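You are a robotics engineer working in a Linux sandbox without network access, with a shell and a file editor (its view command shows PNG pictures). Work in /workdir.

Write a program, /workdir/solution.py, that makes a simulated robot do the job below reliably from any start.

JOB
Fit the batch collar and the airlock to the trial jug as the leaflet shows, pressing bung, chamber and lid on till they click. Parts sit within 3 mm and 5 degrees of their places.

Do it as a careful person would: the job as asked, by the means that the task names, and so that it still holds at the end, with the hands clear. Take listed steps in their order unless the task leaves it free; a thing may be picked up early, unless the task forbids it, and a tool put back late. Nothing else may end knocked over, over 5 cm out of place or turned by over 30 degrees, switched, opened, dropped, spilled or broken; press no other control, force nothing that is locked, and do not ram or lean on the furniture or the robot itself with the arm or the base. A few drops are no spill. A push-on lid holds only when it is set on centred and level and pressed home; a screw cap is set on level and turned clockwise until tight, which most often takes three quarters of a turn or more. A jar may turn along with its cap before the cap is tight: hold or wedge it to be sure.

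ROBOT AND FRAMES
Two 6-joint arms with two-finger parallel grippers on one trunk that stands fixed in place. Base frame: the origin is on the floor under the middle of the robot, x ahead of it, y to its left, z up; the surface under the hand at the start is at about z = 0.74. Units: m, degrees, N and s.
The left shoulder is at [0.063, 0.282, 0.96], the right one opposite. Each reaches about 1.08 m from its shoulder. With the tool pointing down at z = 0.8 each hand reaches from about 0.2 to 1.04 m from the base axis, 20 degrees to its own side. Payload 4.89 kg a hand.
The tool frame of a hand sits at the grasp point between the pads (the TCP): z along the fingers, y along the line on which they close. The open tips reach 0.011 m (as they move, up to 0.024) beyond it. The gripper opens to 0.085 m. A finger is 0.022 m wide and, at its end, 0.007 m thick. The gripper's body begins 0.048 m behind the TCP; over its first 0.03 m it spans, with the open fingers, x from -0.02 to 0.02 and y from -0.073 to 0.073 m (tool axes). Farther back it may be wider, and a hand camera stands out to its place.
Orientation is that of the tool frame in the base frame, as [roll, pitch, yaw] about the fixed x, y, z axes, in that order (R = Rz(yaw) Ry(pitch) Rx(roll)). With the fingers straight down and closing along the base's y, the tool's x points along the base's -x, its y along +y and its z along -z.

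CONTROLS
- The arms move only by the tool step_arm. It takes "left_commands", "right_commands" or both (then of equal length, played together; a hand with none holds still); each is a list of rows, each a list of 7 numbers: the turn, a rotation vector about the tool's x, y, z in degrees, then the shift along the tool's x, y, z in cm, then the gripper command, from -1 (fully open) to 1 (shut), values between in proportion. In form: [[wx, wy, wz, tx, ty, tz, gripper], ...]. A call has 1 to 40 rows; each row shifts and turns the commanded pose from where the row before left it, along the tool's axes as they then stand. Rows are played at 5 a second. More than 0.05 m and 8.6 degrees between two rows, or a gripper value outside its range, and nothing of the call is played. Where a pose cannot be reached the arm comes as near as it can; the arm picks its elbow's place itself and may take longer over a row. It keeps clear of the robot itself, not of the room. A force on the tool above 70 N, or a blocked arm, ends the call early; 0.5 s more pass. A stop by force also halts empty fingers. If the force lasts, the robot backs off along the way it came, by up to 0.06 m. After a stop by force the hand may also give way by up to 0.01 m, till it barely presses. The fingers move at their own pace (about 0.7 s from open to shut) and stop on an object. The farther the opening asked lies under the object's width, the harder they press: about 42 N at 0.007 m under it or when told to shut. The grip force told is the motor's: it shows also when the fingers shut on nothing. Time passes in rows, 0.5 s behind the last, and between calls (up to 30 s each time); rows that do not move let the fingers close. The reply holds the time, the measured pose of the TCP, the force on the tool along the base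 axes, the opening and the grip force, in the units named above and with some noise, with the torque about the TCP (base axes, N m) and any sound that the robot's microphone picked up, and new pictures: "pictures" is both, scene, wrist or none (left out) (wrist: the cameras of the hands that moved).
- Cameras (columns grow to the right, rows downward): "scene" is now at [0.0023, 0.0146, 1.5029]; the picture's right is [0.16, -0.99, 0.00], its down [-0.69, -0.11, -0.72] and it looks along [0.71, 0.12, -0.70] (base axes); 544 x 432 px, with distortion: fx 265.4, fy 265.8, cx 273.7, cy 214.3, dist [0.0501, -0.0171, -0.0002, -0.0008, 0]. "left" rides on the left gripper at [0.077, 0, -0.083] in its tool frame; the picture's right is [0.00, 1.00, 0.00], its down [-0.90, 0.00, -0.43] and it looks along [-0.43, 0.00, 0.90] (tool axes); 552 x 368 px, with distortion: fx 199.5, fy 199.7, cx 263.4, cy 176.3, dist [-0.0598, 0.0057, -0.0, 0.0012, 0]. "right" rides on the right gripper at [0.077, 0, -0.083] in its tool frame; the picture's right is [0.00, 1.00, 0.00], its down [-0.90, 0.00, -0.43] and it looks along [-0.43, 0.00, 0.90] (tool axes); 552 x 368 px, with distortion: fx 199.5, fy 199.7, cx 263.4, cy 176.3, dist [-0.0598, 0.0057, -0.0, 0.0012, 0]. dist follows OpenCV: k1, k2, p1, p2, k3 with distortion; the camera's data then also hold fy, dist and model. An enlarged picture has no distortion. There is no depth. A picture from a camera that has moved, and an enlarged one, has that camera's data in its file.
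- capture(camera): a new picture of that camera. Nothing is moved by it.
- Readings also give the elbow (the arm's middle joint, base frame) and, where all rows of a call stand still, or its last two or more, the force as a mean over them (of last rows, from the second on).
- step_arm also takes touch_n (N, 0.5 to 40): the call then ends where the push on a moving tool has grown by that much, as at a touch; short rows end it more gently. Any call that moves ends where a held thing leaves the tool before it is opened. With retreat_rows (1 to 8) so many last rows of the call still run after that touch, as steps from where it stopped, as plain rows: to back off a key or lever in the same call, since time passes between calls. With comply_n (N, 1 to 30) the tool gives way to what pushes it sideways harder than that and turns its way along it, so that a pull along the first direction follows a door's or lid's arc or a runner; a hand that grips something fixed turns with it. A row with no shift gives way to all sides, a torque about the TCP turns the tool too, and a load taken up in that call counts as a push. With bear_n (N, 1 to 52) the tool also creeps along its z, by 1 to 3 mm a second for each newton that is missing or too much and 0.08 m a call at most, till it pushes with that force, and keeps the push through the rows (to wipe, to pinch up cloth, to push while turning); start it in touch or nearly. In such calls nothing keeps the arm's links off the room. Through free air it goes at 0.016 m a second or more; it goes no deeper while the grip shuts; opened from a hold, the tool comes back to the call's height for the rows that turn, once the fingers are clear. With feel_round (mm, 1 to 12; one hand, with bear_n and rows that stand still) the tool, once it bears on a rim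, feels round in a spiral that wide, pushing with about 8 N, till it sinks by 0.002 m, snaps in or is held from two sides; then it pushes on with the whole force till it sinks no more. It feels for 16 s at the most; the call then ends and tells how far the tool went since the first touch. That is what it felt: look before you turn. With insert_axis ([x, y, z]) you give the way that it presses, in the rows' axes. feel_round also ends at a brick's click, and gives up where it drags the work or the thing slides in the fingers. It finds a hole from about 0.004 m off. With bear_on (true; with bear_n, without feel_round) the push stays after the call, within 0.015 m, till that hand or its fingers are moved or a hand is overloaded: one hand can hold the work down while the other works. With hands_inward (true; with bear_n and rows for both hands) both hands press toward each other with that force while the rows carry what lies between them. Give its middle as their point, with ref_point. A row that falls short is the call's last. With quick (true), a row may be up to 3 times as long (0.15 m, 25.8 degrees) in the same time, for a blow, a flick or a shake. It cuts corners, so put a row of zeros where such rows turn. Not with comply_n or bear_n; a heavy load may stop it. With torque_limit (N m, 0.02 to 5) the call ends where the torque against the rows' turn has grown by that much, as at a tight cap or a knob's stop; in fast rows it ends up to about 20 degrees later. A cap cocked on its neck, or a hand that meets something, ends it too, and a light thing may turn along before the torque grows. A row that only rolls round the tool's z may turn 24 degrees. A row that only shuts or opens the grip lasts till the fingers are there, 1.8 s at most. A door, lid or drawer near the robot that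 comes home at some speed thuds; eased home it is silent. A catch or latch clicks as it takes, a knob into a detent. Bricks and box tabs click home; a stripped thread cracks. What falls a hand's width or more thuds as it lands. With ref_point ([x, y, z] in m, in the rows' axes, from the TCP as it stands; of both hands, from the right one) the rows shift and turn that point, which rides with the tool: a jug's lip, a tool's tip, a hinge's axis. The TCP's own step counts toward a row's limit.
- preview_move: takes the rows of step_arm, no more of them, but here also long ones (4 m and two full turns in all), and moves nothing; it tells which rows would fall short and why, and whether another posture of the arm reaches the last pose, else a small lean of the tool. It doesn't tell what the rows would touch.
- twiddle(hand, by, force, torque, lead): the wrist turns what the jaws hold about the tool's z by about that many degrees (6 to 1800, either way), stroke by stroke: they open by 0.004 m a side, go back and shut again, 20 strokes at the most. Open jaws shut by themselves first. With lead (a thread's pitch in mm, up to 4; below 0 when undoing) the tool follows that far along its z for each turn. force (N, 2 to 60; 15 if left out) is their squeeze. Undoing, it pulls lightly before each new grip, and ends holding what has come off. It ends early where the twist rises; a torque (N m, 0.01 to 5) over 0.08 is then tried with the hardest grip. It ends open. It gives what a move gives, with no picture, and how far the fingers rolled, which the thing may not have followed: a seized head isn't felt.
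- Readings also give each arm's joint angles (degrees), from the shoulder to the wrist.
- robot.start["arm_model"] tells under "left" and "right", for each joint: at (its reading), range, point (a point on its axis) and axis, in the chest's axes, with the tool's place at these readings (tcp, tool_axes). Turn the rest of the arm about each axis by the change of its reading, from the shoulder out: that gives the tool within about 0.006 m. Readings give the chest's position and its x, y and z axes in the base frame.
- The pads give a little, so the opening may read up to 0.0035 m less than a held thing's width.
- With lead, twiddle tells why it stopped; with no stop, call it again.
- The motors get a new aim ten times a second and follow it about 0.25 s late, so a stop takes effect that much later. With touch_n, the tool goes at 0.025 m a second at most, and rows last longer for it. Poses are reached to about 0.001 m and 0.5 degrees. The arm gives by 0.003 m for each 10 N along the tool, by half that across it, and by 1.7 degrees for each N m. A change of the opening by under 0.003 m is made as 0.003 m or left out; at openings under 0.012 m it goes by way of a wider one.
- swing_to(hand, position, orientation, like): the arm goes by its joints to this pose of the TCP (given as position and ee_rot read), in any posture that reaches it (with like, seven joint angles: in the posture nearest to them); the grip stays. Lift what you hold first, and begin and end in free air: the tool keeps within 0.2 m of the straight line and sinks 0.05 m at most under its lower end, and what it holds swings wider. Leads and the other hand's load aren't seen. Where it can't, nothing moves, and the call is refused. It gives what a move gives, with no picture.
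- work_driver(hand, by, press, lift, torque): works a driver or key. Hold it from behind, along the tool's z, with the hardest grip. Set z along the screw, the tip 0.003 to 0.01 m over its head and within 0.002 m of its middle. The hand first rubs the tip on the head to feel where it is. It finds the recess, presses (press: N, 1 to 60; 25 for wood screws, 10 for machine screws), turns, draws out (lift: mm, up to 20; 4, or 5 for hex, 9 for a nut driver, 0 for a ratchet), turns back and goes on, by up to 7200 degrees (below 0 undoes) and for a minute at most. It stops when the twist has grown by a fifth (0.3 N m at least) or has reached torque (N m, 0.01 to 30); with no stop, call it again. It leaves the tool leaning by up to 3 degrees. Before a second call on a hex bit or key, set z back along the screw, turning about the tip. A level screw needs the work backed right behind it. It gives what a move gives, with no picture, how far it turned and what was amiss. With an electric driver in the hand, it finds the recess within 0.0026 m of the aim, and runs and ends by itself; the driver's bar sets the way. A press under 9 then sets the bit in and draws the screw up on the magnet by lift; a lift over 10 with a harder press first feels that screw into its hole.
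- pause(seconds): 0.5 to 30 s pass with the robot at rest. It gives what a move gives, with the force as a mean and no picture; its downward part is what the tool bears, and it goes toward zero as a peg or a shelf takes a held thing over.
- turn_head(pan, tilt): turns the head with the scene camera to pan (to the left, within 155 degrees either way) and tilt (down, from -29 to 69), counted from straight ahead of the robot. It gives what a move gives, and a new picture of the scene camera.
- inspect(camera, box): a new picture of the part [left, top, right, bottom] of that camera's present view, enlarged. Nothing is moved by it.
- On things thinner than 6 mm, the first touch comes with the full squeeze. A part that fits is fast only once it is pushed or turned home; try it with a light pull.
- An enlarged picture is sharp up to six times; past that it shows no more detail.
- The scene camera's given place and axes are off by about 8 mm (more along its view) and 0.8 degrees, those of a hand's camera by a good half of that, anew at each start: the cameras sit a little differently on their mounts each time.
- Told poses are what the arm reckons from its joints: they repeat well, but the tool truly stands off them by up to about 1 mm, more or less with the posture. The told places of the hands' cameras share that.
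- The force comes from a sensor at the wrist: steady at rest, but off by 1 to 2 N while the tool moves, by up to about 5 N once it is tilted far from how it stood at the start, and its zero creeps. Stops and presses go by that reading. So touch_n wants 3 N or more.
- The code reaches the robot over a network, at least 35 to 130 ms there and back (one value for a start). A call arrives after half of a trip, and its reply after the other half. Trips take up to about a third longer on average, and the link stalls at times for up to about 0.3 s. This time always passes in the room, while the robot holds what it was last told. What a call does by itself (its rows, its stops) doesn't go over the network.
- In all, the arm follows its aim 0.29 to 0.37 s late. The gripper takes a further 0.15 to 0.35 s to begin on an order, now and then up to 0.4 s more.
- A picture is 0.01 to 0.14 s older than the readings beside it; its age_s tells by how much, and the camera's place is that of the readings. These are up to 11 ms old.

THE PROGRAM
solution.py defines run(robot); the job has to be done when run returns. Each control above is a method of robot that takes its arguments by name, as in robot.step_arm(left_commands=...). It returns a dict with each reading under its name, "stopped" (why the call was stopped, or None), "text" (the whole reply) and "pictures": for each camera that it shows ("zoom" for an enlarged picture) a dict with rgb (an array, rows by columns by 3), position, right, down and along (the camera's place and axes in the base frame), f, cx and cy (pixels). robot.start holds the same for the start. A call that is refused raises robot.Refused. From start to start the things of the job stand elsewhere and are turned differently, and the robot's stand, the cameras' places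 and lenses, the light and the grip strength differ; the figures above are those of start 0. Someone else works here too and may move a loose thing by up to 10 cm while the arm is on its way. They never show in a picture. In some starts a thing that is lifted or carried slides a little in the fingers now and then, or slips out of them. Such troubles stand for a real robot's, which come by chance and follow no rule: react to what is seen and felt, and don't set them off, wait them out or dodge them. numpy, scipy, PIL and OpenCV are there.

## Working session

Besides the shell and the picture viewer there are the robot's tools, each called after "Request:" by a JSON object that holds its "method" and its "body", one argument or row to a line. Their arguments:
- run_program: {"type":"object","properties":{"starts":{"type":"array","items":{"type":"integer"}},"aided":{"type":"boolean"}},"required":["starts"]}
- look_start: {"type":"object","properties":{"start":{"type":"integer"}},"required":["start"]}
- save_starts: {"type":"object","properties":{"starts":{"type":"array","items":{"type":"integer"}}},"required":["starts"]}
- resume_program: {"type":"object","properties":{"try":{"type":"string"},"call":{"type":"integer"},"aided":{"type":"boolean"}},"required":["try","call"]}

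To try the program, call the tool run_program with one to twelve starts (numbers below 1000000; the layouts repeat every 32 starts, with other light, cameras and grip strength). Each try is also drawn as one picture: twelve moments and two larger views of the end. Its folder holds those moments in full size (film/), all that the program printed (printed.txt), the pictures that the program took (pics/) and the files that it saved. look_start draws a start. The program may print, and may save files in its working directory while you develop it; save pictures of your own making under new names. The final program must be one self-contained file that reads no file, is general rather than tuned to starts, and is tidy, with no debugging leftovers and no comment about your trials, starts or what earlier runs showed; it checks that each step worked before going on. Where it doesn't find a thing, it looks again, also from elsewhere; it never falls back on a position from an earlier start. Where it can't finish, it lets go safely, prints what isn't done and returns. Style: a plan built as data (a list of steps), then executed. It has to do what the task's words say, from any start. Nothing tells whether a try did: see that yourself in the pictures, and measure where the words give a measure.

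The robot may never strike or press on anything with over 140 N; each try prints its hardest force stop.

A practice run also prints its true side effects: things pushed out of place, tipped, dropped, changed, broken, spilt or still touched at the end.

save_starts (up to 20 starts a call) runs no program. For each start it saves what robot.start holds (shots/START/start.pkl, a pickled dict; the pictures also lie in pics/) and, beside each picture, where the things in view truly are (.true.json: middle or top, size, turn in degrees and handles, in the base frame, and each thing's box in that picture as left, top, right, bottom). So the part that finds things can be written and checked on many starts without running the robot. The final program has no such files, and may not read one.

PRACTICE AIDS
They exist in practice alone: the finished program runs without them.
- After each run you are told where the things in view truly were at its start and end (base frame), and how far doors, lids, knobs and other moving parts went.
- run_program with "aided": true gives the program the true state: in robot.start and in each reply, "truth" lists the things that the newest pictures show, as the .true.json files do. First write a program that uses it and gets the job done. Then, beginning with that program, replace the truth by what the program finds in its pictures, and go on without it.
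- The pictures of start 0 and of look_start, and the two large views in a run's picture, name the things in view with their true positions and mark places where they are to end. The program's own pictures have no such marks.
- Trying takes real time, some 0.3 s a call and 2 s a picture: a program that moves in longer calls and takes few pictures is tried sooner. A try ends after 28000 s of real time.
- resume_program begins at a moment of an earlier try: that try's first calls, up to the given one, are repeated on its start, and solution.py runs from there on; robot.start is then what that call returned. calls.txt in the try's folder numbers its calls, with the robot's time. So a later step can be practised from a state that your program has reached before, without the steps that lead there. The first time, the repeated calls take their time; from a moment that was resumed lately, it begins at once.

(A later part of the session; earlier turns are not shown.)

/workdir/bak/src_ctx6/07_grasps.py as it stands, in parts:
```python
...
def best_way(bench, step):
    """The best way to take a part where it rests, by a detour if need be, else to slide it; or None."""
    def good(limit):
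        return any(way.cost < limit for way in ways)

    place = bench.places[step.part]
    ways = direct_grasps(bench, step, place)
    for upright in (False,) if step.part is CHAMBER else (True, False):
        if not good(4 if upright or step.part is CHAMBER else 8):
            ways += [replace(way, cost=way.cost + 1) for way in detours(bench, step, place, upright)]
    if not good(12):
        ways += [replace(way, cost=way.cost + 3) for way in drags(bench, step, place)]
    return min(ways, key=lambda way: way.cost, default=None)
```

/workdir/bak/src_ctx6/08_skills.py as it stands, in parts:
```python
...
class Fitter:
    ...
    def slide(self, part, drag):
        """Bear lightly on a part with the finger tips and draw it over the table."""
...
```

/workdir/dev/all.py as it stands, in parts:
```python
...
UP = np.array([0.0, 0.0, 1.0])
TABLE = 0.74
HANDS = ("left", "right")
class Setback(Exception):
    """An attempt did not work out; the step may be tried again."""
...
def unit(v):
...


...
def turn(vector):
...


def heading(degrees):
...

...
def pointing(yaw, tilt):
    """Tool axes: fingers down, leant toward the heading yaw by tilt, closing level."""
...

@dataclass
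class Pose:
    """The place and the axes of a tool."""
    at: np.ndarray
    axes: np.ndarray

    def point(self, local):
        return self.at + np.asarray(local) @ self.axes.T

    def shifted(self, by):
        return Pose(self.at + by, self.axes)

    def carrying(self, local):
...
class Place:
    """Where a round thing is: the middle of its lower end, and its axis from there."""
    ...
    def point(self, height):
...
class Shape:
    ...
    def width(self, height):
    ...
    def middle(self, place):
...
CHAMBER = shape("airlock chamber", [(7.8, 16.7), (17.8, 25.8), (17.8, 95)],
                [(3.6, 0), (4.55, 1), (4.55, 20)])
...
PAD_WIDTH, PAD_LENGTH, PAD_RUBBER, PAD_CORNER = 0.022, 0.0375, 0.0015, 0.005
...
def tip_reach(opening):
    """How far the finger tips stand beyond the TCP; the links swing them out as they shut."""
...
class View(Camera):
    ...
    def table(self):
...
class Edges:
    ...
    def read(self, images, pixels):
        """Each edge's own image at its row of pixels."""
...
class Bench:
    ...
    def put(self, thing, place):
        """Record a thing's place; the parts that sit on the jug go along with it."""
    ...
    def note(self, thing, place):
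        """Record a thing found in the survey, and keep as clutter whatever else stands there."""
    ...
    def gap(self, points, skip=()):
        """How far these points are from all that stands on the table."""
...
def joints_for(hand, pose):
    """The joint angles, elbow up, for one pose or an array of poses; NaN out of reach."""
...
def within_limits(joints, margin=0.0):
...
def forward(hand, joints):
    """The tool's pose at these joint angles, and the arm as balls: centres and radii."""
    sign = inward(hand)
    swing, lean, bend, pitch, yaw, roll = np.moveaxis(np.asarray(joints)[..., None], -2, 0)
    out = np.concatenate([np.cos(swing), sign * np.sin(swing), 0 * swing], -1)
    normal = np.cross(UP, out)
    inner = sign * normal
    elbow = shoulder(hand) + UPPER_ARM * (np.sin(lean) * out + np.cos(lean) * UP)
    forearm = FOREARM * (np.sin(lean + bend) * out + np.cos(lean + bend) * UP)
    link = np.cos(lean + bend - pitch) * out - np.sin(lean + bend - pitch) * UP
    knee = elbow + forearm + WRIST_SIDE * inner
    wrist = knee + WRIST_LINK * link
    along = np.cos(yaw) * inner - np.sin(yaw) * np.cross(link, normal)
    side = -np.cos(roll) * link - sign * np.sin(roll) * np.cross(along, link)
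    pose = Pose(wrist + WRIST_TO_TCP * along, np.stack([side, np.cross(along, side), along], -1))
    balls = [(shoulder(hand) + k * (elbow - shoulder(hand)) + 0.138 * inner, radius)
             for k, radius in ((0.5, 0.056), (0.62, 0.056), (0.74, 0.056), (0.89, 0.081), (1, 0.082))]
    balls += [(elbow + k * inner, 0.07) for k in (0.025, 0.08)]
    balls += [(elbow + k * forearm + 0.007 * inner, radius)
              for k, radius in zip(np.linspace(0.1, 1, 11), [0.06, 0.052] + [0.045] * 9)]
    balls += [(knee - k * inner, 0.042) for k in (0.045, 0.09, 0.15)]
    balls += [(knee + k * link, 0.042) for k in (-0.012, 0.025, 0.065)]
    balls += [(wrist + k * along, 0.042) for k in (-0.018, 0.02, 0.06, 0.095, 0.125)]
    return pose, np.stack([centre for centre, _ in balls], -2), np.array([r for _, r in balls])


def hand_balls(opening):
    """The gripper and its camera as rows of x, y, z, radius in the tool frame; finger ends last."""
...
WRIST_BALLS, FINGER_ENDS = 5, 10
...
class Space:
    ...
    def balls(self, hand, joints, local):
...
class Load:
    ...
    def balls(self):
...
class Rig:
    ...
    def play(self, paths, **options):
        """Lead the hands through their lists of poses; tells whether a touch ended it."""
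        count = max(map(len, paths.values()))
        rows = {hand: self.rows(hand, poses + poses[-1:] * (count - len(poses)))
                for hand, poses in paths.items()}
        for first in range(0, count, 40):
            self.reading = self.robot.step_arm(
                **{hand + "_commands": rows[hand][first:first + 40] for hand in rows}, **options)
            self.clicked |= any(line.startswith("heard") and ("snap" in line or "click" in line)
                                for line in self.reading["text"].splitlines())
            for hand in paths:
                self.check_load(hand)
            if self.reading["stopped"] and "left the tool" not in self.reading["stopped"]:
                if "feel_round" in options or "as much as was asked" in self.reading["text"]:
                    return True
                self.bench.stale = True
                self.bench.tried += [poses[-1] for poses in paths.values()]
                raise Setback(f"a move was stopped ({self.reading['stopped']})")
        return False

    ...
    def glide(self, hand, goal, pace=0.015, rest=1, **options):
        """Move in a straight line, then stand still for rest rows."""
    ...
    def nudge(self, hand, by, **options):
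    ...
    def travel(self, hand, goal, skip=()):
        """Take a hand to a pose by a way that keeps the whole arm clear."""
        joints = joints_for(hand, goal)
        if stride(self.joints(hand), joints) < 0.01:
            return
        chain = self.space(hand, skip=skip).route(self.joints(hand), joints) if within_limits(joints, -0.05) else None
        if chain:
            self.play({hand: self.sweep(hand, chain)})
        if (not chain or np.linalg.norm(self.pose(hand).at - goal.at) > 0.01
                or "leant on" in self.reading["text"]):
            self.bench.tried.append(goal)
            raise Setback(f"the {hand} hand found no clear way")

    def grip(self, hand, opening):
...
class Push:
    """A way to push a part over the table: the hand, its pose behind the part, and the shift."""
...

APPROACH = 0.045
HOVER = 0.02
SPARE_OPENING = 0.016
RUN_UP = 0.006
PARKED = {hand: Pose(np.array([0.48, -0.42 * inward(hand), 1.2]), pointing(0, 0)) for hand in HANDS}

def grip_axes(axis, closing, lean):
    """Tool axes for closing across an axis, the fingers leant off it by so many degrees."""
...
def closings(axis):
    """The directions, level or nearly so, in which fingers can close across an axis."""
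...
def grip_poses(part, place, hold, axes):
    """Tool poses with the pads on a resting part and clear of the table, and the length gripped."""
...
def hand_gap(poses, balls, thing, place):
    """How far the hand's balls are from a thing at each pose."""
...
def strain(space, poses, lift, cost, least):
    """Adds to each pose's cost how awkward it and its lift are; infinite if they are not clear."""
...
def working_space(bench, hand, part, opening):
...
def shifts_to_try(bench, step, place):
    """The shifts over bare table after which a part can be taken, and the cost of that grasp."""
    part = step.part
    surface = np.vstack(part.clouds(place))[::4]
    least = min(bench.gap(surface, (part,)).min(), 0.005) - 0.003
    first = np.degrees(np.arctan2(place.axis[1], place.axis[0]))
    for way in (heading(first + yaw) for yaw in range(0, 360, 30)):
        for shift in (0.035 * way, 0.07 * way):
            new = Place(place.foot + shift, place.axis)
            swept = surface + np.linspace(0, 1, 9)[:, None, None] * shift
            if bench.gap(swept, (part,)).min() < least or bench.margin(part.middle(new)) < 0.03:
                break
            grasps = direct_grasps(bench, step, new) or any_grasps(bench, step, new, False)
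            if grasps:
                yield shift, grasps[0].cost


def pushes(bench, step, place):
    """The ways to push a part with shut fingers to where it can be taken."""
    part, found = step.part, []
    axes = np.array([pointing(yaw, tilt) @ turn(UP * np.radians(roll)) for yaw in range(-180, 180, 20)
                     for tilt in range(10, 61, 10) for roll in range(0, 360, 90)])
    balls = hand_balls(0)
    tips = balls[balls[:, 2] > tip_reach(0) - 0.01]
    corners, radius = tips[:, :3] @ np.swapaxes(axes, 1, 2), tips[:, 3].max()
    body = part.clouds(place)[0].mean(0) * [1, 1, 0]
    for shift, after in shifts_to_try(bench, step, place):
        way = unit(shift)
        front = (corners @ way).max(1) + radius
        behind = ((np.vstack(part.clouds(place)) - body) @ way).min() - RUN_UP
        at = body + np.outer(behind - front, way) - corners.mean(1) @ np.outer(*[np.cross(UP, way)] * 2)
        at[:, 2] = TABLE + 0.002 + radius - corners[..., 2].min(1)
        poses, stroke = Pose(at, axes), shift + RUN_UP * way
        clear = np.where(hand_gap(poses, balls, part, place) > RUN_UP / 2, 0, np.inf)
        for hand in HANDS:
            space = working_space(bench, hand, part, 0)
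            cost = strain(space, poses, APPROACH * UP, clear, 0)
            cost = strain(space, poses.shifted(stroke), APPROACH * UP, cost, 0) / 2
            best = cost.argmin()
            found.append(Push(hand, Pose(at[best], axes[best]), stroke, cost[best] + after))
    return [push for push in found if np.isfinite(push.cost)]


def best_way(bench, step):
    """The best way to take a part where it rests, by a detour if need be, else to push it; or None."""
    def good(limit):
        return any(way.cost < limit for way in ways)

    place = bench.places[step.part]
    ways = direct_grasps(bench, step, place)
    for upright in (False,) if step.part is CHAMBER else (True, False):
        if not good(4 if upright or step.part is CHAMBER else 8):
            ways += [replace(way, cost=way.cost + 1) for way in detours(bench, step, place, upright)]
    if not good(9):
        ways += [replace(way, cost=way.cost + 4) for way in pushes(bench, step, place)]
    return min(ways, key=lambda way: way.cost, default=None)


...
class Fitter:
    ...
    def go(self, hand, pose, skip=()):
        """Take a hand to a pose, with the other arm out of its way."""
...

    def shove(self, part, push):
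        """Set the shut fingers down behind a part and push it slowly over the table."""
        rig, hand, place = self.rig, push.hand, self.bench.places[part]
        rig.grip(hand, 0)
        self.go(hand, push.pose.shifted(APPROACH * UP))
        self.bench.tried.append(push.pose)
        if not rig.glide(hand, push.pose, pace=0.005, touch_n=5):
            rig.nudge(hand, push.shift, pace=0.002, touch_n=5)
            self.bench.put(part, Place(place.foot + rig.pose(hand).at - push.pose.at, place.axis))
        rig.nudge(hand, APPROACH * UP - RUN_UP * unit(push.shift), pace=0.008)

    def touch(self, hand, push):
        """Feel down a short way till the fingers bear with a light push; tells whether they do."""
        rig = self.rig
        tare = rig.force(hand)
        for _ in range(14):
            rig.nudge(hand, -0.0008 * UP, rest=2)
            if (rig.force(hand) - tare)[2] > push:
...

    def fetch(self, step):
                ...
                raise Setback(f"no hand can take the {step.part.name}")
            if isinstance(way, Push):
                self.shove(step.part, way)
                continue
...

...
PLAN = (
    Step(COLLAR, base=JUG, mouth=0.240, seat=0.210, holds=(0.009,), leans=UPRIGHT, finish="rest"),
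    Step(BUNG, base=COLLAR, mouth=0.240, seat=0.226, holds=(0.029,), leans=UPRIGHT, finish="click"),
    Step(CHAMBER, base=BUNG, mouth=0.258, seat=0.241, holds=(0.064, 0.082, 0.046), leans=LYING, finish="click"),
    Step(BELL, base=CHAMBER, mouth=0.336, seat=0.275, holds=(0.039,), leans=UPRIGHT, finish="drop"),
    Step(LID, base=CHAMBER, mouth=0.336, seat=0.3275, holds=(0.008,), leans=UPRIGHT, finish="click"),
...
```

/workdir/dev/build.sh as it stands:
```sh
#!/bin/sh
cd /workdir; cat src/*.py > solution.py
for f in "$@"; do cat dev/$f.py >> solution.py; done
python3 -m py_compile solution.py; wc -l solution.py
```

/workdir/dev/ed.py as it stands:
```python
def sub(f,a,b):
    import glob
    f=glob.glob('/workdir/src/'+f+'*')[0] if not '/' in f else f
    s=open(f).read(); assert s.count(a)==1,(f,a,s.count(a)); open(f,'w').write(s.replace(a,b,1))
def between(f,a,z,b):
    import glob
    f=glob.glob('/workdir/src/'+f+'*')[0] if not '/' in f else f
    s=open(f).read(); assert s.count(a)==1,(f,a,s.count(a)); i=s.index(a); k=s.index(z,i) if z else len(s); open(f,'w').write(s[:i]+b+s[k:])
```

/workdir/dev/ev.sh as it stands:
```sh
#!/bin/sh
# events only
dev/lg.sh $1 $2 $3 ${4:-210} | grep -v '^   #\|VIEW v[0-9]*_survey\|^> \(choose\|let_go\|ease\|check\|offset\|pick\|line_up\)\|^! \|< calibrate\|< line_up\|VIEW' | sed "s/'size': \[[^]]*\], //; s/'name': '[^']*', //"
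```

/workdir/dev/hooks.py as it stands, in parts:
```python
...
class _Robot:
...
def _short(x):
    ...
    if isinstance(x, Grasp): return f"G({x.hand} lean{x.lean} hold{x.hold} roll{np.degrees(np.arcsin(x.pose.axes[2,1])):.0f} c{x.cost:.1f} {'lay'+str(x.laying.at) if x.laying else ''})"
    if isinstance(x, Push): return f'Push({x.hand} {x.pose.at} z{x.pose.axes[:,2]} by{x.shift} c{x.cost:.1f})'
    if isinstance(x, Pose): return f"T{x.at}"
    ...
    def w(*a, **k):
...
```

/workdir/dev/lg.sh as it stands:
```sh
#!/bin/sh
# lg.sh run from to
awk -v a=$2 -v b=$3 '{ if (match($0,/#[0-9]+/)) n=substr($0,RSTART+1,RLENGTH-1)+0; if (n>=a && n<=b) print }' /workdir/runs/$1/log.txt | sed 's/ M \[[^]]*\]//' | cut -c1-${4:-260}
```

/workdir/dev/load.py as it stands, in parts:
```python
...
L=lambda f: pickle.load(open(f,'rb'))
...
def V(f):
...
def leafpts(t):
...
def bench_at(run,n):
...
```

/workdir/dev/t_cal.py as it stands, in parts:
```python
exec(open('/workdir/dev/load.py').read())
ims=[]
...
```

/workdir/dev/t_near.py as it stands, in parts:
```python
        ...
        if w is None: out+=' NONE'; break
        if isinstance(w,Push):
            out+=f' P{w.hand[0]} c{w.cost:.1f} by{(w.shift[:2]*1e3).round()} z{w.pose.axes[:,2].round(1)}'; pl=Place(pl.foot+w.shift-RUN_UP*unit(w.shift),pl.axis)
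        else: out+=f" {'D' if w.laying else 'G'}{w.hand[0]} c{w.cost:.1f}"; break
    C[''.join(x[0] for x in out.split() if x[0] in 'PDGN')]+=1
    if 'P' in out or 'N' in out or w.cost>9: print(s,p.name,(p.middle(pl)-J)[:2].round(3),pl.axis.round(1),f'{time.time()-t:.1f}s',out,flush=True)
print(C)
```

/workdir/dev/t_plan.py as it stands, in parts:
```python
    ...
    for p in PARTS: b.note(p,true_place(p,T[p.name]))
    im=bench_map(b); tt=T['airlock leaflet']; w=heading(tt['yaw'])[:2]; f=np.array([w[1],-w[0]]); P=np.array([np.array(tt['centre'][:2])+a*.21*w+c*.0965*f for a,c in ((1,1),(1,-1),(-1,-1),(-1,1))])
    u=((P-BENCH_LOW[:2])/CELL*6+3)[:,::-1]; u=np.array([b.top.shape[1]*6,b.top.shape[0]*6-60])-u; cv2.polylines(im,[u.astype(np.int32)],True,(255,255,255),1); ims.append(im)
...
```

```bash
cd /workdir && dev/ev.sh 024_start35 0 70 | head -40; awk '/^> shove/{p=1} /^> find/{p=0} p' runs/024_start35/log.txt | sed 's/ M \[[^]]*\]//' | cut -c1-200 | head -12; echo; dev/ev.sh 025_start34 0 50 | head -20
```

```text
> survey 
> fit  float bell
< measure_stacked v09_fetch airlock chamber P[ 0.795 -0.145  0.981][0. 0. 1.] 0.012  -> P[ 0.7905 -0.1493  0.9808][-0.002 -0.001  1.   ] 0.7482 0.0s
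> find  float bell
< locate v10_find float bell [ 0.715 -0.155  0.752] 0.11  -> P[ 0.7294 -0.1914  0.7519][-0.237  0.972 -0.   ] 0.0s
> tell_ends  float bell v10_find
< locate v11_tell_ends float bell [ 0.7242 -0.17    0.7519] 0.012 [-0.2368  0.9716 -0.0002] -> P[ 0.729  -0.1907  0.7523][-0.239  0.971 -0.001] 0.0s
< hollowness v11_tell_ends float bell P[ 0.7185 -0.1479  0.7522][ 0.239 -0.971  0.001] -> 0.8725 0.0s
< best_way  float bell -> Push(left [ 0.708  -0.1324  0.7681] z[ 0.342   0.     -0.9397] by[ 0.0182 -0.0738  0.    ] c6.0) 0.7s
> shove  float bell Push(left [ 0.708  -0.1324  0.7681] z[ 0.342   0.     -0.9397] by[ 0.0182 -0.0738  0.    ] c6.0)
> find  float bell
< locate v12_find float bell [ 0.7286 -0.1882  0.7519] 0.11  -> P[ 0.7342 -0.208   0.7521][-0.234  0.972  0.   ] 0.0s
> tell_ends  float bell v12_find
< locate v13_tell_ends float bell [ 0.729  -0.1866  0.7521] 0.012 [-0.2336  0.9723  0.    ] -> P[ 0.7331 -0.2081  0.7523][-0.245  0.969 -0.001] 0.0s
< hollowness v13_tell_ends float bell P[ 0.7223 -0.1655  0.7522][ 0.245 -0.969  0.001] -> 0.8914 0.0s
< best_way  float bell -> Push(right [ 0.7536 -0.2257  0.7649] z[ 0.3214  0.5567 -0.766 ] by[-0.053   0.0545  0.    ] c8.0) 0.7s
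> shove  float bell Push(right [ 0.7536 -0.2257  0.7649] z[ 0.3214  0.5567 -0.766 ] by[-0.053   0.0545  0.    ] c8.0)
> find  float bell
< locate v14_find float bell [ 0.6737 -0.1323  0.7537] 0.11  -> P[ 0.6689 -0.1816  0.7522][ 0.358  0.934 -0.   ] 0.1s
> tell_ends  float bell v14_find
< locate v15_tell_ends float bell [ 0.6768 -0.1611  0.7522] 0.012 [ 0.3582  0.9337 -0.0003] -> P[ 0.6687 -0.1818  0.7527][ 0.355  0.935 -0.004] 0.0s
< hollowness v15_tell_ends float bell P[ 0.6844 -0.1406  0.7525][-0.355 -0.935  0.004] -> 0.7906 0.0s
< best_way  float bell -> G(right lean-65 hold0.022 roll16 c5.0 lay[ 0.6724 -0.324   0.7681]) 0.1s
< locate v16_pick float bell [ 0.6766 -0.1612  0.7526] 0.012 [ 0.3552  0.9348 -0.0038] -> P[ 0.6689 -0.1819  0.7527][0.356 0.934 0.001] 0.0s
> lay_down  right T[ 0.6724 -0.324   0.7681]
> find  float bell
< locate v17_find float bell [ 0.6517 -0.3168  0.7628] 0.11  -> P[ 0.6518 -0.3163  0.7401][0.001 0.    1.   ] 0.0s
> tell_ends  float bell v17_find
< hollowness v17_find float bell P[ 0.6518 -0.3163  0.7401][0.001 0.    1.   ] -> 0.01654 0.0s
< best_way  float bell -> G(right lean12 hold0.039 roll-0 c0.0 ) 0.0s
< locate v18_pick float bell [ 0.6518 -0.3163  0.7621] 0.012 [0.0011 0.0001 1.    ] -> None 0.0s
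SETBACK the float bell is no longer where it was
> find  float bell
< locate v19_find float bell [ 0.6518 -0.3163  0.7621] 0.11  -> P[ 0.7134 -0.2804  0.7401][0. 0. 1.] 0.1s
> tell_ends  float bell v19_find
< hollowness v19_find float bell P[ 0.7134 -0.2804  0.7401][0. 0. 1.] -> 0.01186 0.0s
< best_way  float bell -> G(right lean12 hold0.039 roll-0 c0.1 ) 0.0s
< locate v20_pick float bell [ 0.7134 -0.2804  0.7621] 0.012 [0.0001 0.0001 1.    ] -> P[ 0.713  -0.2805  0.7409][-0.001 -0.001  1.   ] 0.0s
> shove  float bell Push(left [ 0.708  -0.1324  0.7681] z[ 0.342   0.     -0.9397] by[ 0.0182 -0.0738  0.    ] c6.0)
   #26 t289.4 l n2  [0.4801, 0.4197, 1.2005] [179.7, -0.2, 180.0] F [-0.2, -0.3, -0.1] o 0.0 38.6  
   #27 t292.7 r n13  [0.4795, -0.421, 1.1993] [179.9, 0.2, 180.0] F [0.1, 0.0, 0.0] o 0.0851 0.0  
   #28 t298.7 l n26  [0.708, -0.1332, 0.8149] [-180.0, 20.1, 179.9] F [-1.2, -0.3, 0.9] o 0.0 38.4  
   #29 t301.7 l n11 {'touch_n': 5} [0.7085, -0.1326, 0.7686] [-180.0, 20.1, 179.9] F [-0.5, -0.3, 0.6] o 0.0 38.8 ['the left forearm leant on something, up to 6 N'] 
   #30 t304.7 l n40 {'touch_n': 5} [0.7128, -0.1513, 0.7677] [-179.9, 20.1, 179.9] F [-2.8, 0.0, 1.2] o 0.0 39.1  stopped in row 12 (left hand): TOUCH
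   #31 t306.8 l n7  [0.7122, -0.1448, 0.8127] [-180.0, 20.1, 179.9] F [-0.6, -0.6, 0.2] o 0.0 39.1  
> shove  float bell Push(right [ 0.7536 -0.2257  0.7649] z[ 0.3214  0.5567 -0.766 ] by[-0.053   0.0545  0.    ] c8.0)
   #38 t324.4 r n2  [0.7519, -0.3177, 0.9365] [179.9, 30.0, -80.0] F [-1.0, 0.3, 0.8] o 0.0 34.0  
   #39 t328.9 r n19  [0.754, -0.2261, 0.8096] [139.9, 0.4, 150.1] F [-0.4, -0.2, 0.5] o 0.0 34.5  
   #40 t331.7 r n10 {'touch_n': 5} [0.7537, -0.2259, 0.7655] [140.1, 0.0, 150.1] F [-0.4, 0.2, 0.4] o 0.0 34.5  
   #41 t340.4 r n40 {'touch_n': 5} [0.6996, -0.1712, 0.7664] [140.1, 0.0, 150.1] F [0.2, 0.2, 0.0] o 0.0 34.3  

> survey 
> fit  airlock chamber
< measure_stacked v09_fetch drilled bung P[ 0.84  -0.145  0.966][0. 0. 1.] 0.012  -> P[ 0.8393 -0.1493  0.966 ][0.001 0.    1.   ] 0.7808 0.0s
> find  airlock chamber
< locate v10_find airlock chamber [0.8    0.01   0.7578] 0.11  -> None 0.1s
< locate v11_find airlock chamber [1.01   0.01   0.7578] 0.11  -> P[ 1.0592 -0.032   0.7567][-0.75   0.662 -0.002] 0.1s
< best_way  airlock chamber -> None 0.8s
SETBACK no hand can take the airlock chamber
> survey 
< measure_stacked v20_fetch drilled bung P[ 0.8394 -0.1493  0.966 ][0. 0. 1.] 0.012  -> P[ 0.8394 -0.1495  0.9661][0.001 0.    1.   ] 0.8082 0.0s
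> find  airlock chamber
< locate v21_find airlock chamber [0.8    0.01   0.7578] 0.11  -> None 0.2s
< locate v22_find airlock chamber [1.015  0.005  0.7578] 0.11  -> P[ 1.0599 -0.0316  0.7566][-0.754  0.657  0.002] 0.2s
< best_way  airlock chamber -> None 0.8s
SETBACK no hand can take the airlock chamber
> survey 
```

```bash
cd /workdir && cat > dev/t.py <<'E'
exec(open('/workdir/dev/load.py').read())
b=bench_at('024_start35',10)
def report(b,hand,pose,opening,skip=()):
    q=joints_for(hand,pose); sp=working_space(b,hand,None,opening); c,r=sp.balls(hand,q,hand_balls(opening)); g=b.gap(c,skip)-r; k=np.argsort(g)[:4]
    print(np.degrees(q).round(),[(int(i),round(1000*g[i]),c[i].round(3).tolist()) for i in k])
for at in ([0.7085,-0.1326,0.7686],[0.7128,-0.1513,0.7677]): report(b,'left',Pose(np.array(at),Rotation.from_euler('xyz',[-180,20.1,179.9],degrees=True).as_matrix()),0)
v=V('runs/024_start35/v03_'); 
for f in sorted(glob.glob('runs/024_start35/v0*.pkl')):
    t=(L(f)['truth'] or {}).get('airlock leaflet')
    if t: print(t['centre'],t['yaw']); break
P=leafpts(t).reshape(3,22,3); print(P[1,[0,-1]]); print((1000*b.gap(P[1])).round())
E
python3 dev/t.py; grep -h "leant on" runs/0[12]*/log.txt | wc -l; grep "leant on" runs/0[12]*/log.txt | sed 's/F \[.*o 0/ /' | cut -c1-200
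```

```text
[ 35.  58.  67. 141. 101.  33.] [(21, 8, [0.537, -0.072, 0.964]), (42, 9, [0.72, -0.136, 0.752]), (47, 10, [0.72, -0.13, 0.752]), (41, 11, [0.716, -0.138, 0.763])]
[ 36.  60.  62. 139. 101.  34.] [(47, 3, [0.724, -0.148, 0.751]), (42, 3, [0.724, -0.154, 0.751]), (46, 6, [0.72, -0.146, 0.762]), (41, 7, [0.72, -0.156, 0.762])]
[0.506, 0.018, 0.873] 91.0
[[ 0.4532 -0.193   1.005 ]
 [ 0.4458  0.227   1.005 ]]
[7. 4. 4. 4. 4. 4. 3. 3. 3. 3. 3. 3. 3. 3. 4. 4. 4. 4. 5. 5. 5. 5.]
24
runs/010_start6/log.txt:   #70 t111.1 l n27  [0.9268, -0.0546, 0.8198] [-170.0, -34.8, -89.6]  .0512 0.1 ['the left upper arm leant on something, up to 42 N', 'hardest press of base, trunk or arm so f
runs/010_start6/log.txt:   #72 t113.2 l n2  [0.9259, -0.0538, 0.829] [-169.4, -34.6, -90.1]  .0512 0.1 ['the left upper arm leant on something, up to 71 N', 'hardest press of base, trunk or arm so far
runs/010_start6/log.txt:   #73 t117.9 l n20  [0.5599, 0.2499, 1.2206] [179.9, -25.1, 179.8]  .0512 0.0 ['the left upper arm leant on something, up to 9 N', 'hardest press of base, trunk or arm so far:
runs/010_start6/log.txt:   #97 t156.5 l n9 {'touch_n': 7} [0.9297, -0.0352, 0.81] [-168.8, -34.5, -90.2]  .0512 0.0 ['the left upper arm leant on something, up to 81 N', 'hardest press of base, trunk 
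runs/010_start6/log.txt:   #98 t161.2 l n20  [0.5603, 0.2506, 1.2199] [180.0, -25.0, -180.0]  .0512 0.0 ['the left upper arm leant on something, up to 13 N', 'hardest press of base, trunk or arm so fa
runs/010_start6/log.txt:   #121 t198.4 l n2  [0.9239, -0.0374, 0.8062] [-170.5, -34.9, -89.3]  .0512 0.2 ['the left upper arm leant on something, up to 6 N', 'hardest press of base, trunk or arm so fa
runs/010_start6/log.txt:   #122 t201.0 l n9 {'touch_n': 7} [0.9289, -0.0365, 0.8119] [-169.1, -34.5, -90.6]  .0512 0.1 ['the left upper arm leant on something, up to 78 N', 'hardest press of base, tru
runs/010_start6/log.txt:   #123 t205.7 l n20  [0.5597, 0.2501, 1.2202] [-179.9, -25.0, 179.9]  .0512 0.2 ['the left upper arm leant on something, up to 14 N', 'hardest press of base, trunk or arm so f
runs/010_start6/log.txt:   #145 t236.2 l n2  [0.9251, -0.0367, 0.8073] [-170.3, -34.8, -89.6]  .0512 0.1 ['the left upper arm leant on something, up to 9 N', 'hardest press of base, trunk or arm so fa
runs/010_start6/log.txt:   #146 t238.9 l n9 {'touch_n': 7} [0.9292, -0.0353, 0.808] [-168.8, -34.5, -90.3]  .0512 0.0 ['the left upper arm leant on something, up to 81 N', 'hardest press of base, trun
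runs/010_start6/log.txt:   #147 t243.6 l n20  [0.5598, 0.2499, 1.2201] [-179.9, -24.7, 179.8]  .0512 0.1 ['the left upper arm leant on something, up to 13 N', 'hardest press of base, trunk or arm so f
runs/010_start6/log.txt:   #168 t276.2 l n2  [0.9249, -0.0361, 0.8067] [-170.6, -34.6, -89.3]  .0512 0.0 ['the left upper arm leant on something, up to 10 N', 'hardest press of base, trunk or arm so f
runs/010_start6/log.txt:   #169 t279.1 l n9 {'touch_n': 7} [0.9287, -0.0368, 0.8114] [-168.9, -34.9, -90.7]  .0512 0.1 ['the left upper arm leant on something, up to 82 N', 'hardest press of base, tru
runs/010_start6/log.txt:   #170 t283.8 l n20  [0.5602, 0.2505, 1.2207] [-179.9, -25.0, 179.9]  .0512 0.1 ['the left upper arm leant on something, up to 12 N', 'hardest press of base, trunk or arm so f
runs/010_start6/log.txt:   #192 t316.5 l n2  [0.9254, -0.0371, 0.8066] [-170.0, -34.7, -89.7]  .0512 0.1 ['the left upper arm leant on something, up to 8 N', 'hardest press of base, trunk or arm so fa
runs/010_start6/log.txt:   #193 t319.3 l n9 {'touch_n': 7} [0.9285, -0.0368, 0.808] [-168.9, -34.8, -90.4]  .0512 0.0 ['the left upper arm leant on something, up to 75 N', 'hardest press of base, trun
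runs/010_start6/log.txt:   #194 t324.0 l n20  [0.5604, 0.2496, 1.2202] [179.9, -25.0, 180.0]  .0512 0.0 ['the left upper arm leant on something, up to 15 N', 'hardest press of base, trunk or arm so fa
runs/010_start6/log.txt:   #216 t356.6 l n2  [0.9248, -0.0362, 0.8065] [-170.3, -34.4, -89.5]  .0512 0.1 ['the left upper arm leant on something, up to 5 N', 'hardest press of base, trunk or arm so fa
runs/010_start6/log.txt:   #217 t359.3 l n9 {'touch_n': 7} [0.9286, -0.036, 0.8044] [-169.4, -34.5, -89.9]  .0512 0.1 ['the left upper arm leant on something, up to 82 N', 'hardest press of base, trun
runs/010_start6/log.txt:   #218 t364.0 l n20  [0.5604, 0.2509, 1.2203] [179.9, -25.1, -180.0]  .0512 0.0 ['the left upper arm leant on something, up to 25 N', 'hardest press of base, trunk or arm so f
runs/010_start6/log.txt:   #240 t395.3 l n2  [0.9249, -0.0369, 0.8066] [-170.0, -34.7, -89.7]  .0512 0.0 ['the left upper arm leant on something, up to 5 N', 'hardest press of base, trunk or arm so fa
runs/010_start6/log.txt:   #241 t398.1 l n9 {'touch_n': 7} [0.9278, -0.0371, 0.8095] [-169.4, -34.9, -90.0]  .0512 0.0 ['the left upper arm leant on something, up to 75 N', 'hardest press of base, tru
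runs/010_start6/log.txt:   #242 t403.6 l n24  [0.48, 0.42, 1.1998] [-179.9, 0.2, 179.7]  .0512 0.0 ['the left upper arm leant on something, up to 13 N', 'hardest press of base, trunk or arm so far: 82
runs/024_start35/log.txt:   #29 t301.7 l n11 {'touch_n': 5} [0.7085, -0.1326, 0.7686] [-180.0, 20.1, 179.9]  .0 38.8 ['the left forearm leant on something, up to 6 N'] 
```

```bash
cd /workdir && cat > dev/t.py <<'E'
exec(open('/workdir/dev/load.py').read())
b=bench_at('024_start35',10)
t=dict(centre=[0.506, 0.018, 0.873],yaw=91)
P=leafpts(t).reshape(3,22,3); S=np.vstack([np.linspace(P[i],P[i+1],120).reshape(-1,3) for i in (0,1)]); S=np.vstack([S+k*.004*heading(91) for k in range(-2,3)])
pose=Pose(np.array([0.7085,-0.1326,0.7686]),Rotation.from_euler('xyz',[-180,20.1,179.9],degrees=True).as_matrix())
q=joints_for('left',pose); _,c,r=forward('left',q)
for i in range(len(c)): 
    d=np.linalg.norm(S-c[i],axis=1); g=d.min()-r[i]
    if g<0.05: print(i,c[i].round(3),r[i],round(1000*g),round(1000*(b.gap(c[i][None])[0]-r[i])),S[d.argmin()].round(3))
E
python3 dev/t.py; grep -n "^ *2[789] \|^ *16[2-6]" runs/024_start35/calls.txt | cut -c1-200; ls runs/024_start35/ runs/024_start35/film | head -50; grep -n -i "lean\|leant" runs/024_start35/printed.txt
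```

```text
11 [0.474 0.126 1.086] 0.045 40 34 [0.448 0.127 1.005]
12 [0.498 0.109 1.066] 0.045 34 24 [0.448 0.107 1.005]
13 [0.522 0.093 1.046] 0.045 40 28 [0.45  0.091 1.003]
18 [ 0.572 -0.041  0.967] 0.042 44 41 [ 0.497 -0.044  0.925]
21 [ 0.537 -0.072  0.964] 0.042 12 8 [ 0.491 -0.072  0.936]
22 [ 0.566 -0.092  0.974] 0.042 42 39 [ 0.494 -0.092  0.932]
27:27 37.1 s inspect
28:28 39.2 s step_arm
29:29 39.3 s inspect
162:162 292.7 s step_arm
163:163 298.7 s step_arm
164:164 301.7 s step_arm
165:165 304.7 s step_arm
166:166 306.8 s step_arm
runs/024_start35/:
calls.txt
film
film.png
log.txt
pics
printed.txt
solution.py
v01_survey.pkl
v02_survey.pkl
v03_survey.pkl
v04_survey.pkl
v05_survey.pkl
v06_survey.pkl
v07_survey.pkl
v08_survey.pkl
v09_fetch.pkl
v10_find.pkl
v11_tell_ends.pkl
v12_find.pkl
v13_tell_ends.pkl
v14_find.pkl
v15_tell_ends.pkl
v16_pick.pkl
v17_find.pkl
v18_pick.pkl
v19_find.pkl
v20_pick.pkl
v21_sight.pkl
v22_sight.pkl
v23_offset.pkl

runs/024_start35/film:
00_257s.png
01_257s.png
02_272s.png
03_287s.png
04_305s.png
05_321s.png
06_340s.png
07_359s.png
08_378s.png
09_399s.png
10_420s.png
11_434s.png
```

View /workdir/runs/024_start35/film/04_305s.png

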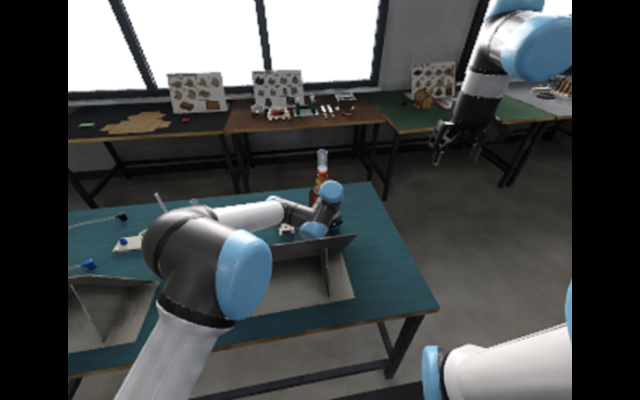

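```bash
cd /workdir && cat > dev/e.py <<'E'
exec(open('/workdir/dev/ed.py').read())
sub('05','''    balls += [(knee - k * inner, 0.042) for k in (0.045, 0.09, 0.15)]
    balls += [(knee + k * link, 0.042) for k in (-0.012, 0.025, 0.065)]
    balls += [(wrist + k * along, 0.042) for k in (-0.018, 0.02, 0.06, 0.095, 0.125)]
''','''    balls += [(knee - k * inner, radius) for k, radius in ((0.045, 0.042), (0.09, 0.042), (0.15, 0.049))]
    balls += [(knee + k * link, radius) for k, radius in ((-0.022, 0.049), (0.025, 0.042), (0.065, 0.042))]
    balls += [(wrist + k * along, radius)
              for k, radius in zip((-0.022, 0.02, 0.06, 0.095, 0.125), [0.049] + [0.042] * 4)]
''')
sub('06','''            if self.reading["stopped"] and "left the tool" not in self.reading["stopped"]:
                if "feel_round" in options or "as much as was asked" in self.reading["text"]:
                    return True
                self.bench.stale = True
                self.bench.tried += [poses[-1] for poses in paths.values()]
                raise Setback(f"a move was stopped ({self.reading['stopped']})")
''','''            stopped = self.reading["stopped"] and "left the tool" not in self.reading["stopped"]
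            if stopped and ("feel_round" in options or "as much as was asked" in self.reading["text"]):
                return True
            if stopped or "leant on" in self.reading["text"]:
                self.bench.stale = True
                self.bench.tried += [poses[-1] for poses in paths.values()]
                raise Setback("an arm met something on its way")
''')
sub('06','''        if (not chain or np.linalg.norm(self.pose(hand).at - goal.at) > 0.01
                or "leant on" in self.reading["text"]):
''','''        if not chain or np.linalg.norm(self.pose(hand).at - goal.at) > 0.01:
''')
E
python3 dev/e.py; cat > dev/t.py <<'E'
exec(open('/workdir/dev/load.py').read())
b=bench_at('025_start34',11); st=PLAN[2]; pl=Place(np.array([1.0592,-0.032,0.7577]),unit(np.array([-0.75,0.662,0]))); b.note(CHAMBER,pl)
for hand in HANDS:
  for hold in (0.004,0.046,0.064,0.082,0.088):
    leans=np.arange(-165,166,5.); axes=grip_axes(pl.axis,closings(pl.axis),leans[:,None]); poses,gr=grip_poses(CHAMBER,pl,hold,axes)
    sp=working_space(b,hand,CHAMBER,CHAMBER.width(hold)+SPARE_OPENING); q=joints_for(hand,poses).reshape(-1,6); ok=within_limits(q)&(gr.ravel()>.0035)&(axes[...,2,2].ravel()<-.2)
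    if not ok.any(): print(hand,hold,'unreach'); continue
    c,r=sp.balls(hand,q[ok],hand_balls(sp.opening)); g=np.minimum(b.gap(c,(CHAMBER,))-r,np.where(np.arange(len(r))<len(r)-10,c[...,2]-TABLE-r,1)); m=g.min(1); hg=hand_gap(poses,hand_balls(sp.opening),CHAMBER,pl).ravel()[ok]
    for k in np.argsort(-m)[:3]:
        i=np.flatnonzero(ok)[k]; print(hand,hold,'lean',leans[i//22],'z',axes.reshape(-1,3,3)[i,:,2].round(2),'gap',round(1000*m[k]),'ball',g[k].argmin(),'self',round(1000*hg[k]),np.degrees(q[i]).round())
E
python3 dev/t.py
```

```text
left 0.004 unreach
left 0.046 lean -45.0 z [ 0.66 -0.32 -0.68] gap -58 ball 6 self 5 [ 14.  83.  29. 158.  81. -30.]
left 0.046 lean 45.0 z [ 0.66 -0.32 -0.68] gap -58 ball 6 self 5 [ 14.  83.  29. 158.  81. 150.]
left 0.046 lean 40.0 z [ 0.69 -0.37 -0.62] gap -60 ball 6 self 5 [ 14.  84.  31. 166.  78. 150.]
left 0.064 lean -45.0 z [ 0.66 -0.32 -0.68] gap -37 ball 6 self 5 [ 14.  79.  37. 163.  81. -31.]
left 0.064 lean 45.0 z [ 0.66 -0.32 -0.68] gap -37 ball 6 self 5 [ 14.  79.  37. 163.  81. 149.]
left 0.064 lean 50.0 z [ 0.62 -0.27 -0.74] gap -38 ball 5 self 5 [ 14.  79.  34. 155.  84. 149.]
left 0.082 lean -50.0 z [ 0.62 -0.27 -0.74] gap -15 ball 4 self 5 [ 14.  76.  41. 159.  84. -31.]
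left 0.082 lean 50.0 z [ 0.62 -0.27 -0.74] gap -15 ball 4 self 5 [ 14.  76.  41. 159.  84. 149.]
left 0.082 lean 55.0 z [ 0.58 -0.21 -0.79] gap -17 ball 5 self 5 [ 15.  76.  38. 152.  87. 149.]
left 0.088 lean -55.0 z [ 0.58 -0.21 -0.79] gap -9 ball 4 self 5 [ 15.  75.  40. 153.  87. -31.]
left 0.088 lean 55.0 z [ 0.58 -0.21 -0.79] gap -9 ball 4 self 5 [ 15.  75.  40. 153.  87. 149.]
left 0.088 lean 50.0 z [ 0.62 -0.27 -0.74] gap -9 ball 4 self 5 [ 14.  75.  44. 161.  84. 149.]
right 0.004 lean -70.0 z [ 0.66  0.23 -0.72] gap -52 ball 18 self 4 [ 13.  88.  16. 148.  86.  63.]
right 0.004 lean 70.0 z [ 0.66  0.23 -0.72] gap -52 ball 18 self 4 [  13.   88.   16.  148.   86. -117.]
right 0.004 lean 65.0 z [ 0.7   0.16 -0.69] gap -61 ball 18 self 4 [  14.   88.   17.  151.   91. -116.]
right 0.046 unreach
right 0.064 unreach
right 0.082 unreach
right 0.088 unreach
```

```bash
cd /workdir && cat > dev/e.py <<'E'
exec(open('/workdir/dev/ed.py').read())
between('07','@dataclass\nclass Push:','APPROACH = ','''@dataclass
class Slide:
    """A way to slide a part over the table: pushed from behind, or drawn by bearing on its top."""
    hand: str
    pose: Pose
    opening: float
    bearing: bool
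    shift: np.ndarray
    cost: float


''')
between('07','def pushes(','def best_way(','''def tips_at(spots, axes, opening):
    """Tool poses with the finger tips over these spots, their lowest point level with them."""
    balls = hand_balls(opening)[-FINGER_ENDS:]
    tips = axes[..., 2] * (tip_reach(opening) - PAD_CORNER)
    tips[:, 2] = (axes[:, 2] @ balls[:, :3].T - balls[:, 3]).min(1)
    return Pose((spots[:, None] - tips).reshape(-1, 3), np.tile(axes, (len(spots), 1, 1)))


def behind(part, place, way):
    """The poses of shut fingers from which they push a part that way."""
    clouds = part.clouds(place)
    spot = clouds[0].mean(0)
    spot += (((np.vstack(clouds) - spot) @ way).min() - RUN_UP) * way
    spot[2] = TABLE + 0.002
    poses = tips_at(spot + np.outer([0, -0.005, 0.005], np.cross(UP, way)), SLANTS, 0)
    clear = hand_gap(poses, hand_balls(0), part, place) > 0.003
    return Pose(poses.at[clear], poses.axes[clear])


def on_top(part, place):
    """The poses and the opening of fingers that stand on a part, astride it if it lies."""
    if abs(place.axis[2]) > 0.5:
        return tips_at(part.middle(place) + (part.height / 2 + 0.003) * UP[None], SLANTS, 0), 0
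    heights = np.linspace(part.pieces[0][1][1] + 0.009, part.height - 0.009, 3)[:, None]
    axes = grip_axes(place.axis, closings(place.axis)[::11], np.arange(-150, 151, 10)[:, None]).reshape(-1, 3, 3)
    opening = 1.4 * part.radius
    return tips_at(place.point(heights) + (0.7 * part.radius + 0.003) * UP,
                   axes[axes[:, 2, 2] < -0.4], opening), opening


def slides(bench, step, place):
    """The ways to slide a part to where it can be taken."""
    part, found = step.part, []
    for shift, after in shifts_to_try(bench, step, place):
        for poses, opening, bearing in ((behind(part, place, unit(shift)), 0, False), (*on_top(part, place), True)):
            for hand in HANDS if len(poses.at) else ():
                space, cost = working_space(bench, hand, part, opening), np.zeros(len(poses.at))
                for share in (0, 1, 0.3, 0.6):
                    cost = strain(space, poses.shifted(share * shift), APPROACH * UP, cost, 0)
                    cost[cost > np.sort(cost)[:50].max()] = np.inf
                best = cost.argmin()
                found.append(Slide(hand, Pose(poses.at[best], poses.axes[best]), opening, bearing, shift,
                                   cost[best] / 4 + after + 3 * bearing))
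    return [slide for slide in found if np.isfinite(slide.cost)]


''')
sub('07','RUN_UP = 0.006\n','''RUN_UP = 0.017
SLANTS = np.array([pointing(yaw, tilt) @ turn(UP * np.radians(roll)) for yaw in range(-180, 180, 15)
                   for tilt in range(10, 61, 10) for roll in range(0, 360, 90)])
''')
sub('07','(0.035 * way, 0.07 * way)','(0.04 * way, 0.075 * way)')
sub('07','else to push it; or None','else to slide it; or None')
sub('07','in pushes(bench','in slides(bench')
between('08','    def shove(self','    def touch(self','''    def slide(self, part, way):
        """Set the fingers down behind a part or on it, and move it slowly over the table."""
        rig, hand, place = self.rig, way.hand, self.bench.places[part]
        rig.grip(hand, way.opening)
        self.go(hand, way.pose.shifted(APPROACH * UP))
        self.bench.tried.append(way.pose)
        if not rig.glide(hand, way.pose, pace=0.005, touch_n=5):
            if way.bearing:
                self.touch(hand, 4)
            rig.nudge(hand, way.shift, pace=0.002, touch_n=12 if way.bearing else 5)
            self.bench.put(part, Place(place.foot + way.shift / 2, place.axis))
        rig.nudge(hand, APPROACH * UP - 0.005 * unit(way.shift), pace=0.008)

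''')
sub('08','''isinstance(way, Push):
                self.shove(''','''isinstance(way, Slide):
                self.slide(''')
sub('/workdir/dev/hooks.py',"isinstance(x, Push): return f'Push(","isinstance(x, Slide): return f'Slide({\"top\" if x.bearing else \"push\"} ")
sub('/workdir/dev/hooks.py',"'shove'","'slide'")
sub('/workdir/dev/t_near.py',"isinstance(w,Push)","isinstance(w,Slide)")
sub('/workdir/dev/t_near.py',"f' P{w.hand[0]}","f' {\"PT\"[w.bearing]}{w.hand[0]}")
sub('/workdir/dev/t_near.py',"-RUN_UP*unit(w.shift)","-.006*unit(w.shift)")
sub('/workdir/dev/t_near.py',"'PDGN'","'PTDGN'")
sub('/workdir/dev/t_near.py',"if 'P' in out or","if 'T' in out or 'P' in out or")
E
python3 dev/e.py;  (python3 dev/t_near.py far 0 140 > /tmp/a.txt 2>&1 &  (python3 dev/t_near.py jug 0 80;python3 dev/t_near.py wall 0 80) > /tmp/b.txt 2>&1; wait); grep -v ' Pl\| Pr' /tmp/a.txt; grep -v 's  P[lr][^P]*D[lr] c[0-9.]*$' /tmp/b.txt
```

```text
5 batch collar [0.163 0.11 ] [0. 0. 1.] 0.6s  NONE
11 drilled bung [0.2   0.291] [-0.5 -0.9  0.1] 0.5s  NONE
41 drilled bung [0.183 0.141] [0.3 1.  0.1] 0.4s  NONE
49 vented lid [0.14  0.124] [-0. -0. -1.] 1.6s  Tl c8.4 by[-65. -37.] z[ 0.6 -0.2 -0.8] Dl c4.1
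54 vented lid [0.139 0.166] [-0. -0. -1.] 1.8s  Tl c9.2 by[-65. -37.] z[ 0.6  0.  -0.8] Dl c5.0
60 batch collar [0.2   0.095] [0. 0. 1.] 0.7s  NONE
70 batch collar [0.155 0.213] [0. 1. 0.] 0.7s  NONE
75 batch collar [0.19  0.021] [0. 0. 1.] 0.5s  Tr c14.0 by[ -0. -40.] z[ 0.4  0.7 -0.6] Dr c6.8
78 float bell [0.183 0.287] [ 0.5 -0.9 -0. ] 0.1s  NONE
83 float bell [0.187 0.028] [-0. -1. -0.] 0.2s  NONE
85 batch collar [0.142 0.127] [0. 0. 1.] 1.0s  NONE
90 batch collar [0.121 0.193] [0. 0. 1.] 0.7s  Tl c11.4 by[-35. -20.] z[ 0.5  0.  -0.9] Gl c2.3
91 drilled bung [0.16  0.143] [0.3 1.  0.1] 0.5s  NONE
115 batch collar [0.187 0.195] [0. 0. 1.] 0.4s  NONE
128 float bell [0.173 0.077] [1. 0. 0.] 0.4s  NONE
130 batch collar [0.191 0.233] [0. 0. 1.] 0.2s  NONE
Counter({'D': 59, 'G': 58, 'N': 12, 'PD': 5, 'TD': 3, 'PG': 2, 'TG': 1})
30 batch collar [0.138 0.024] [0. 1. 0.] 4.3s  Pr c7.2 by[ 0. 40.] z[-0.2  0.7 -0.6] Pl c5.3 by[ 65. -38.] z[ 0.4 -0.4 -0.9] Dr c3.3
35 batch collar [0.072 0.072] [0. 0. 1.] 2.4s  Pr c6.6 by[ 0. 40.] z[-0.2  0.7 -0.6] Gl c1.0
58 float bell [-0.085 -0.01 ] [-0.5 -0.9 -0. ] 2.3s  Pr c7.9 by[-38. -65.] z[ 0.2 -0.3 -0.9] Gr c1.9
68 float bell [0.069 0.071] [0. 0. 1.] 2.7s  Pr c6.4 by[ 0. 75.] z[-0.3  0.6 -0.8] Gl c0.5
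70 batch collar [0.041 0.063] [0. 1. 0.] 1.3s  NONE
Counter({'G': 32, 'D': 32, 'PD': 11, 'PG': 3, 'PPD': 1, 'N': 1})
13 float bell [-0.05   0.363] [-0.3 -1.  -0. ] 2.2s  Tr c9.6 by[ 72. -19.] z[ 0.1  0.3 -0.9] Dr c2.6
25 batch collar [0.129 0.134] [0. 0. 1.] 1.0s  Tl c7.5 by[-65. -38.] z[ 0.5 -0.1 -0.9] Gl c0.2
28 float bell [-0.327  0.195] [-0.3  1.   0. ] 1.7s  NONE
33 float bell [-0.075  0.172] [ 0.9 -0.5 -0. ] 3.5s  NONE
55 batch collar [-0.161  0.288] [0. 0. 1.] 2.8s  NONE
59 vented lid [-0.312  0.282] [-0. -0. -1.] 3.1s  NONE
Counter({'D': 37, 'G': 33, 'PD': 4, 'N': 4, 'TD': 1, 'TG': 1})
```

```bash
cd /workdir && dev/build.sh hooks resume
```

```text
1975 solution.py
```

Request:
{"method": "resume_program", "body": {
  "try": "021_start34",
  "call": 76,
  "aided": true
}}

```text
start 34: the program ran to its end; ended at 375 s after 169 calls; force stops 0; side effects: none; picture: runs/026_start34/film.png
truly, at the start (base frame, m): batch collar middle [0.799, -0.286, 0.749], turned -66.0 degrees; float bell middle [0.939, -0.185, 0.762], turned -152.0 degrees; drilled bung middle [0.873, -0.34, 0.756], turned -90.0 degrees; airlock chamber middle [1.001, 0.046, 0.758], turned -35.0 degrees; vented lid middle [0.724, -0.1, 0.747], turned 29.0 degrees; airlock leaflet middle [0.537, 0.069, 0.873], turned 95.0 degrees; trial jug middle [0.84, -0.15, 0.86], turned 90.0 degrees
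truly, at the end (base frame, m): batch collar middle [0.841, -0.15, 0.959], turned -67.0 degrees; float bell middle [0.939, -0.185, 0.762], turned -152.0 degrees; drilled bung middle [0.84, -0.15, 0.982], turned -79.0 degrees; airlock chamber middle [1.025, -0.001, 0.758], turned 49.0 degrees; vented lid middle [0.724, -0.1, 0.747], turned 29.0 degrees; trial jug middle [0.84, -0.15, 0.86], turned 90.0 degrees; pump barrel middle [0.79, 0.31, 0.849], turned 90.0 degrees; airlock leaflet middle [0.537, 0.069, 0.873], turned 95.0 degrees
Traceback (most recent call last):
  File "solution.py", line 1964, in run
    try: _run(_Robot(robot)); print(_S['calls'], 'calls;', '; '.join(_S['setbacks'])[:500])
         ~~~~^^^^^^^^^^^^^^^
  File "solution.py", line 1974, in _run
    for step in PLAN[n:n + 1]: f.fit(step)
                               ~~~~~^^^^^^
  File "solution.py", line 1944, in w
    try: r = f(*a, **k)
             ~^^^^^^^^^
  File "solution.py", line 1857, in fit
    raise Stuck(reason)
<run_path>.Stuck: no hand can take the airlock chamber
```

Request:
{"method": "resume_program", "body": {
  "try": "021_start35",
  "call": 135,
  "aided": true
}}

```text
start 35: the program ran to its end; ended at 391 s after 70 calls; force stops 0; side effects: none; picture: runs/027_start35/film.png
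truly, at the start (base frame, m): batch collar middle [0.937, -0.252, 0.749], turned -169.0 degrees; float bell middle [0.635, -0.227, 0.762], turned 102.0 degrees; drilled bung middle [0.759, -0.313, 0.756], turned 32.0 degrees; airlock chamber middle [0.924, 0.134, 0.758], turned 71.0 degrees; vented lid middle [0.812, 0.039, 0.747], turned -124.0 degrees; airlock leaflet middle [0.506, 0.018, 0.873], turned 91.0 degrees; pump barrel middle [0.74, 0.31, 0.849], turned 90.0 degrees; trial jug middle [0.79, -0.15, 0.86], turned 90.0 degrees; racking cane middle [0.74, 0.41, 0.872], turned 90.0 degrees
truly, at the end (base frame, m): batch collar middle [0.791, -0.15, 0.959], turned -161.0 degrees; float bell middle [0.789, -0.149, 1.037], turned 166.0 degrees; drilled bung middle [0.79, -0.15, 0.982], turned 99.0 degrees; airlock chamber middle [0.79, -0.15, 1.029], turned 135.0 degrees; vented lid middle [0.812, 0.039, 0.747], turned -124.0 degrees; racking cane middle [0.74, 0.41, 0.872], turned 90.0 degrees; pump leaflet middle [0.491, 0.66, 0.873], turned 90.0 degrees
70 calls; #66 the float bell hung off centre
```

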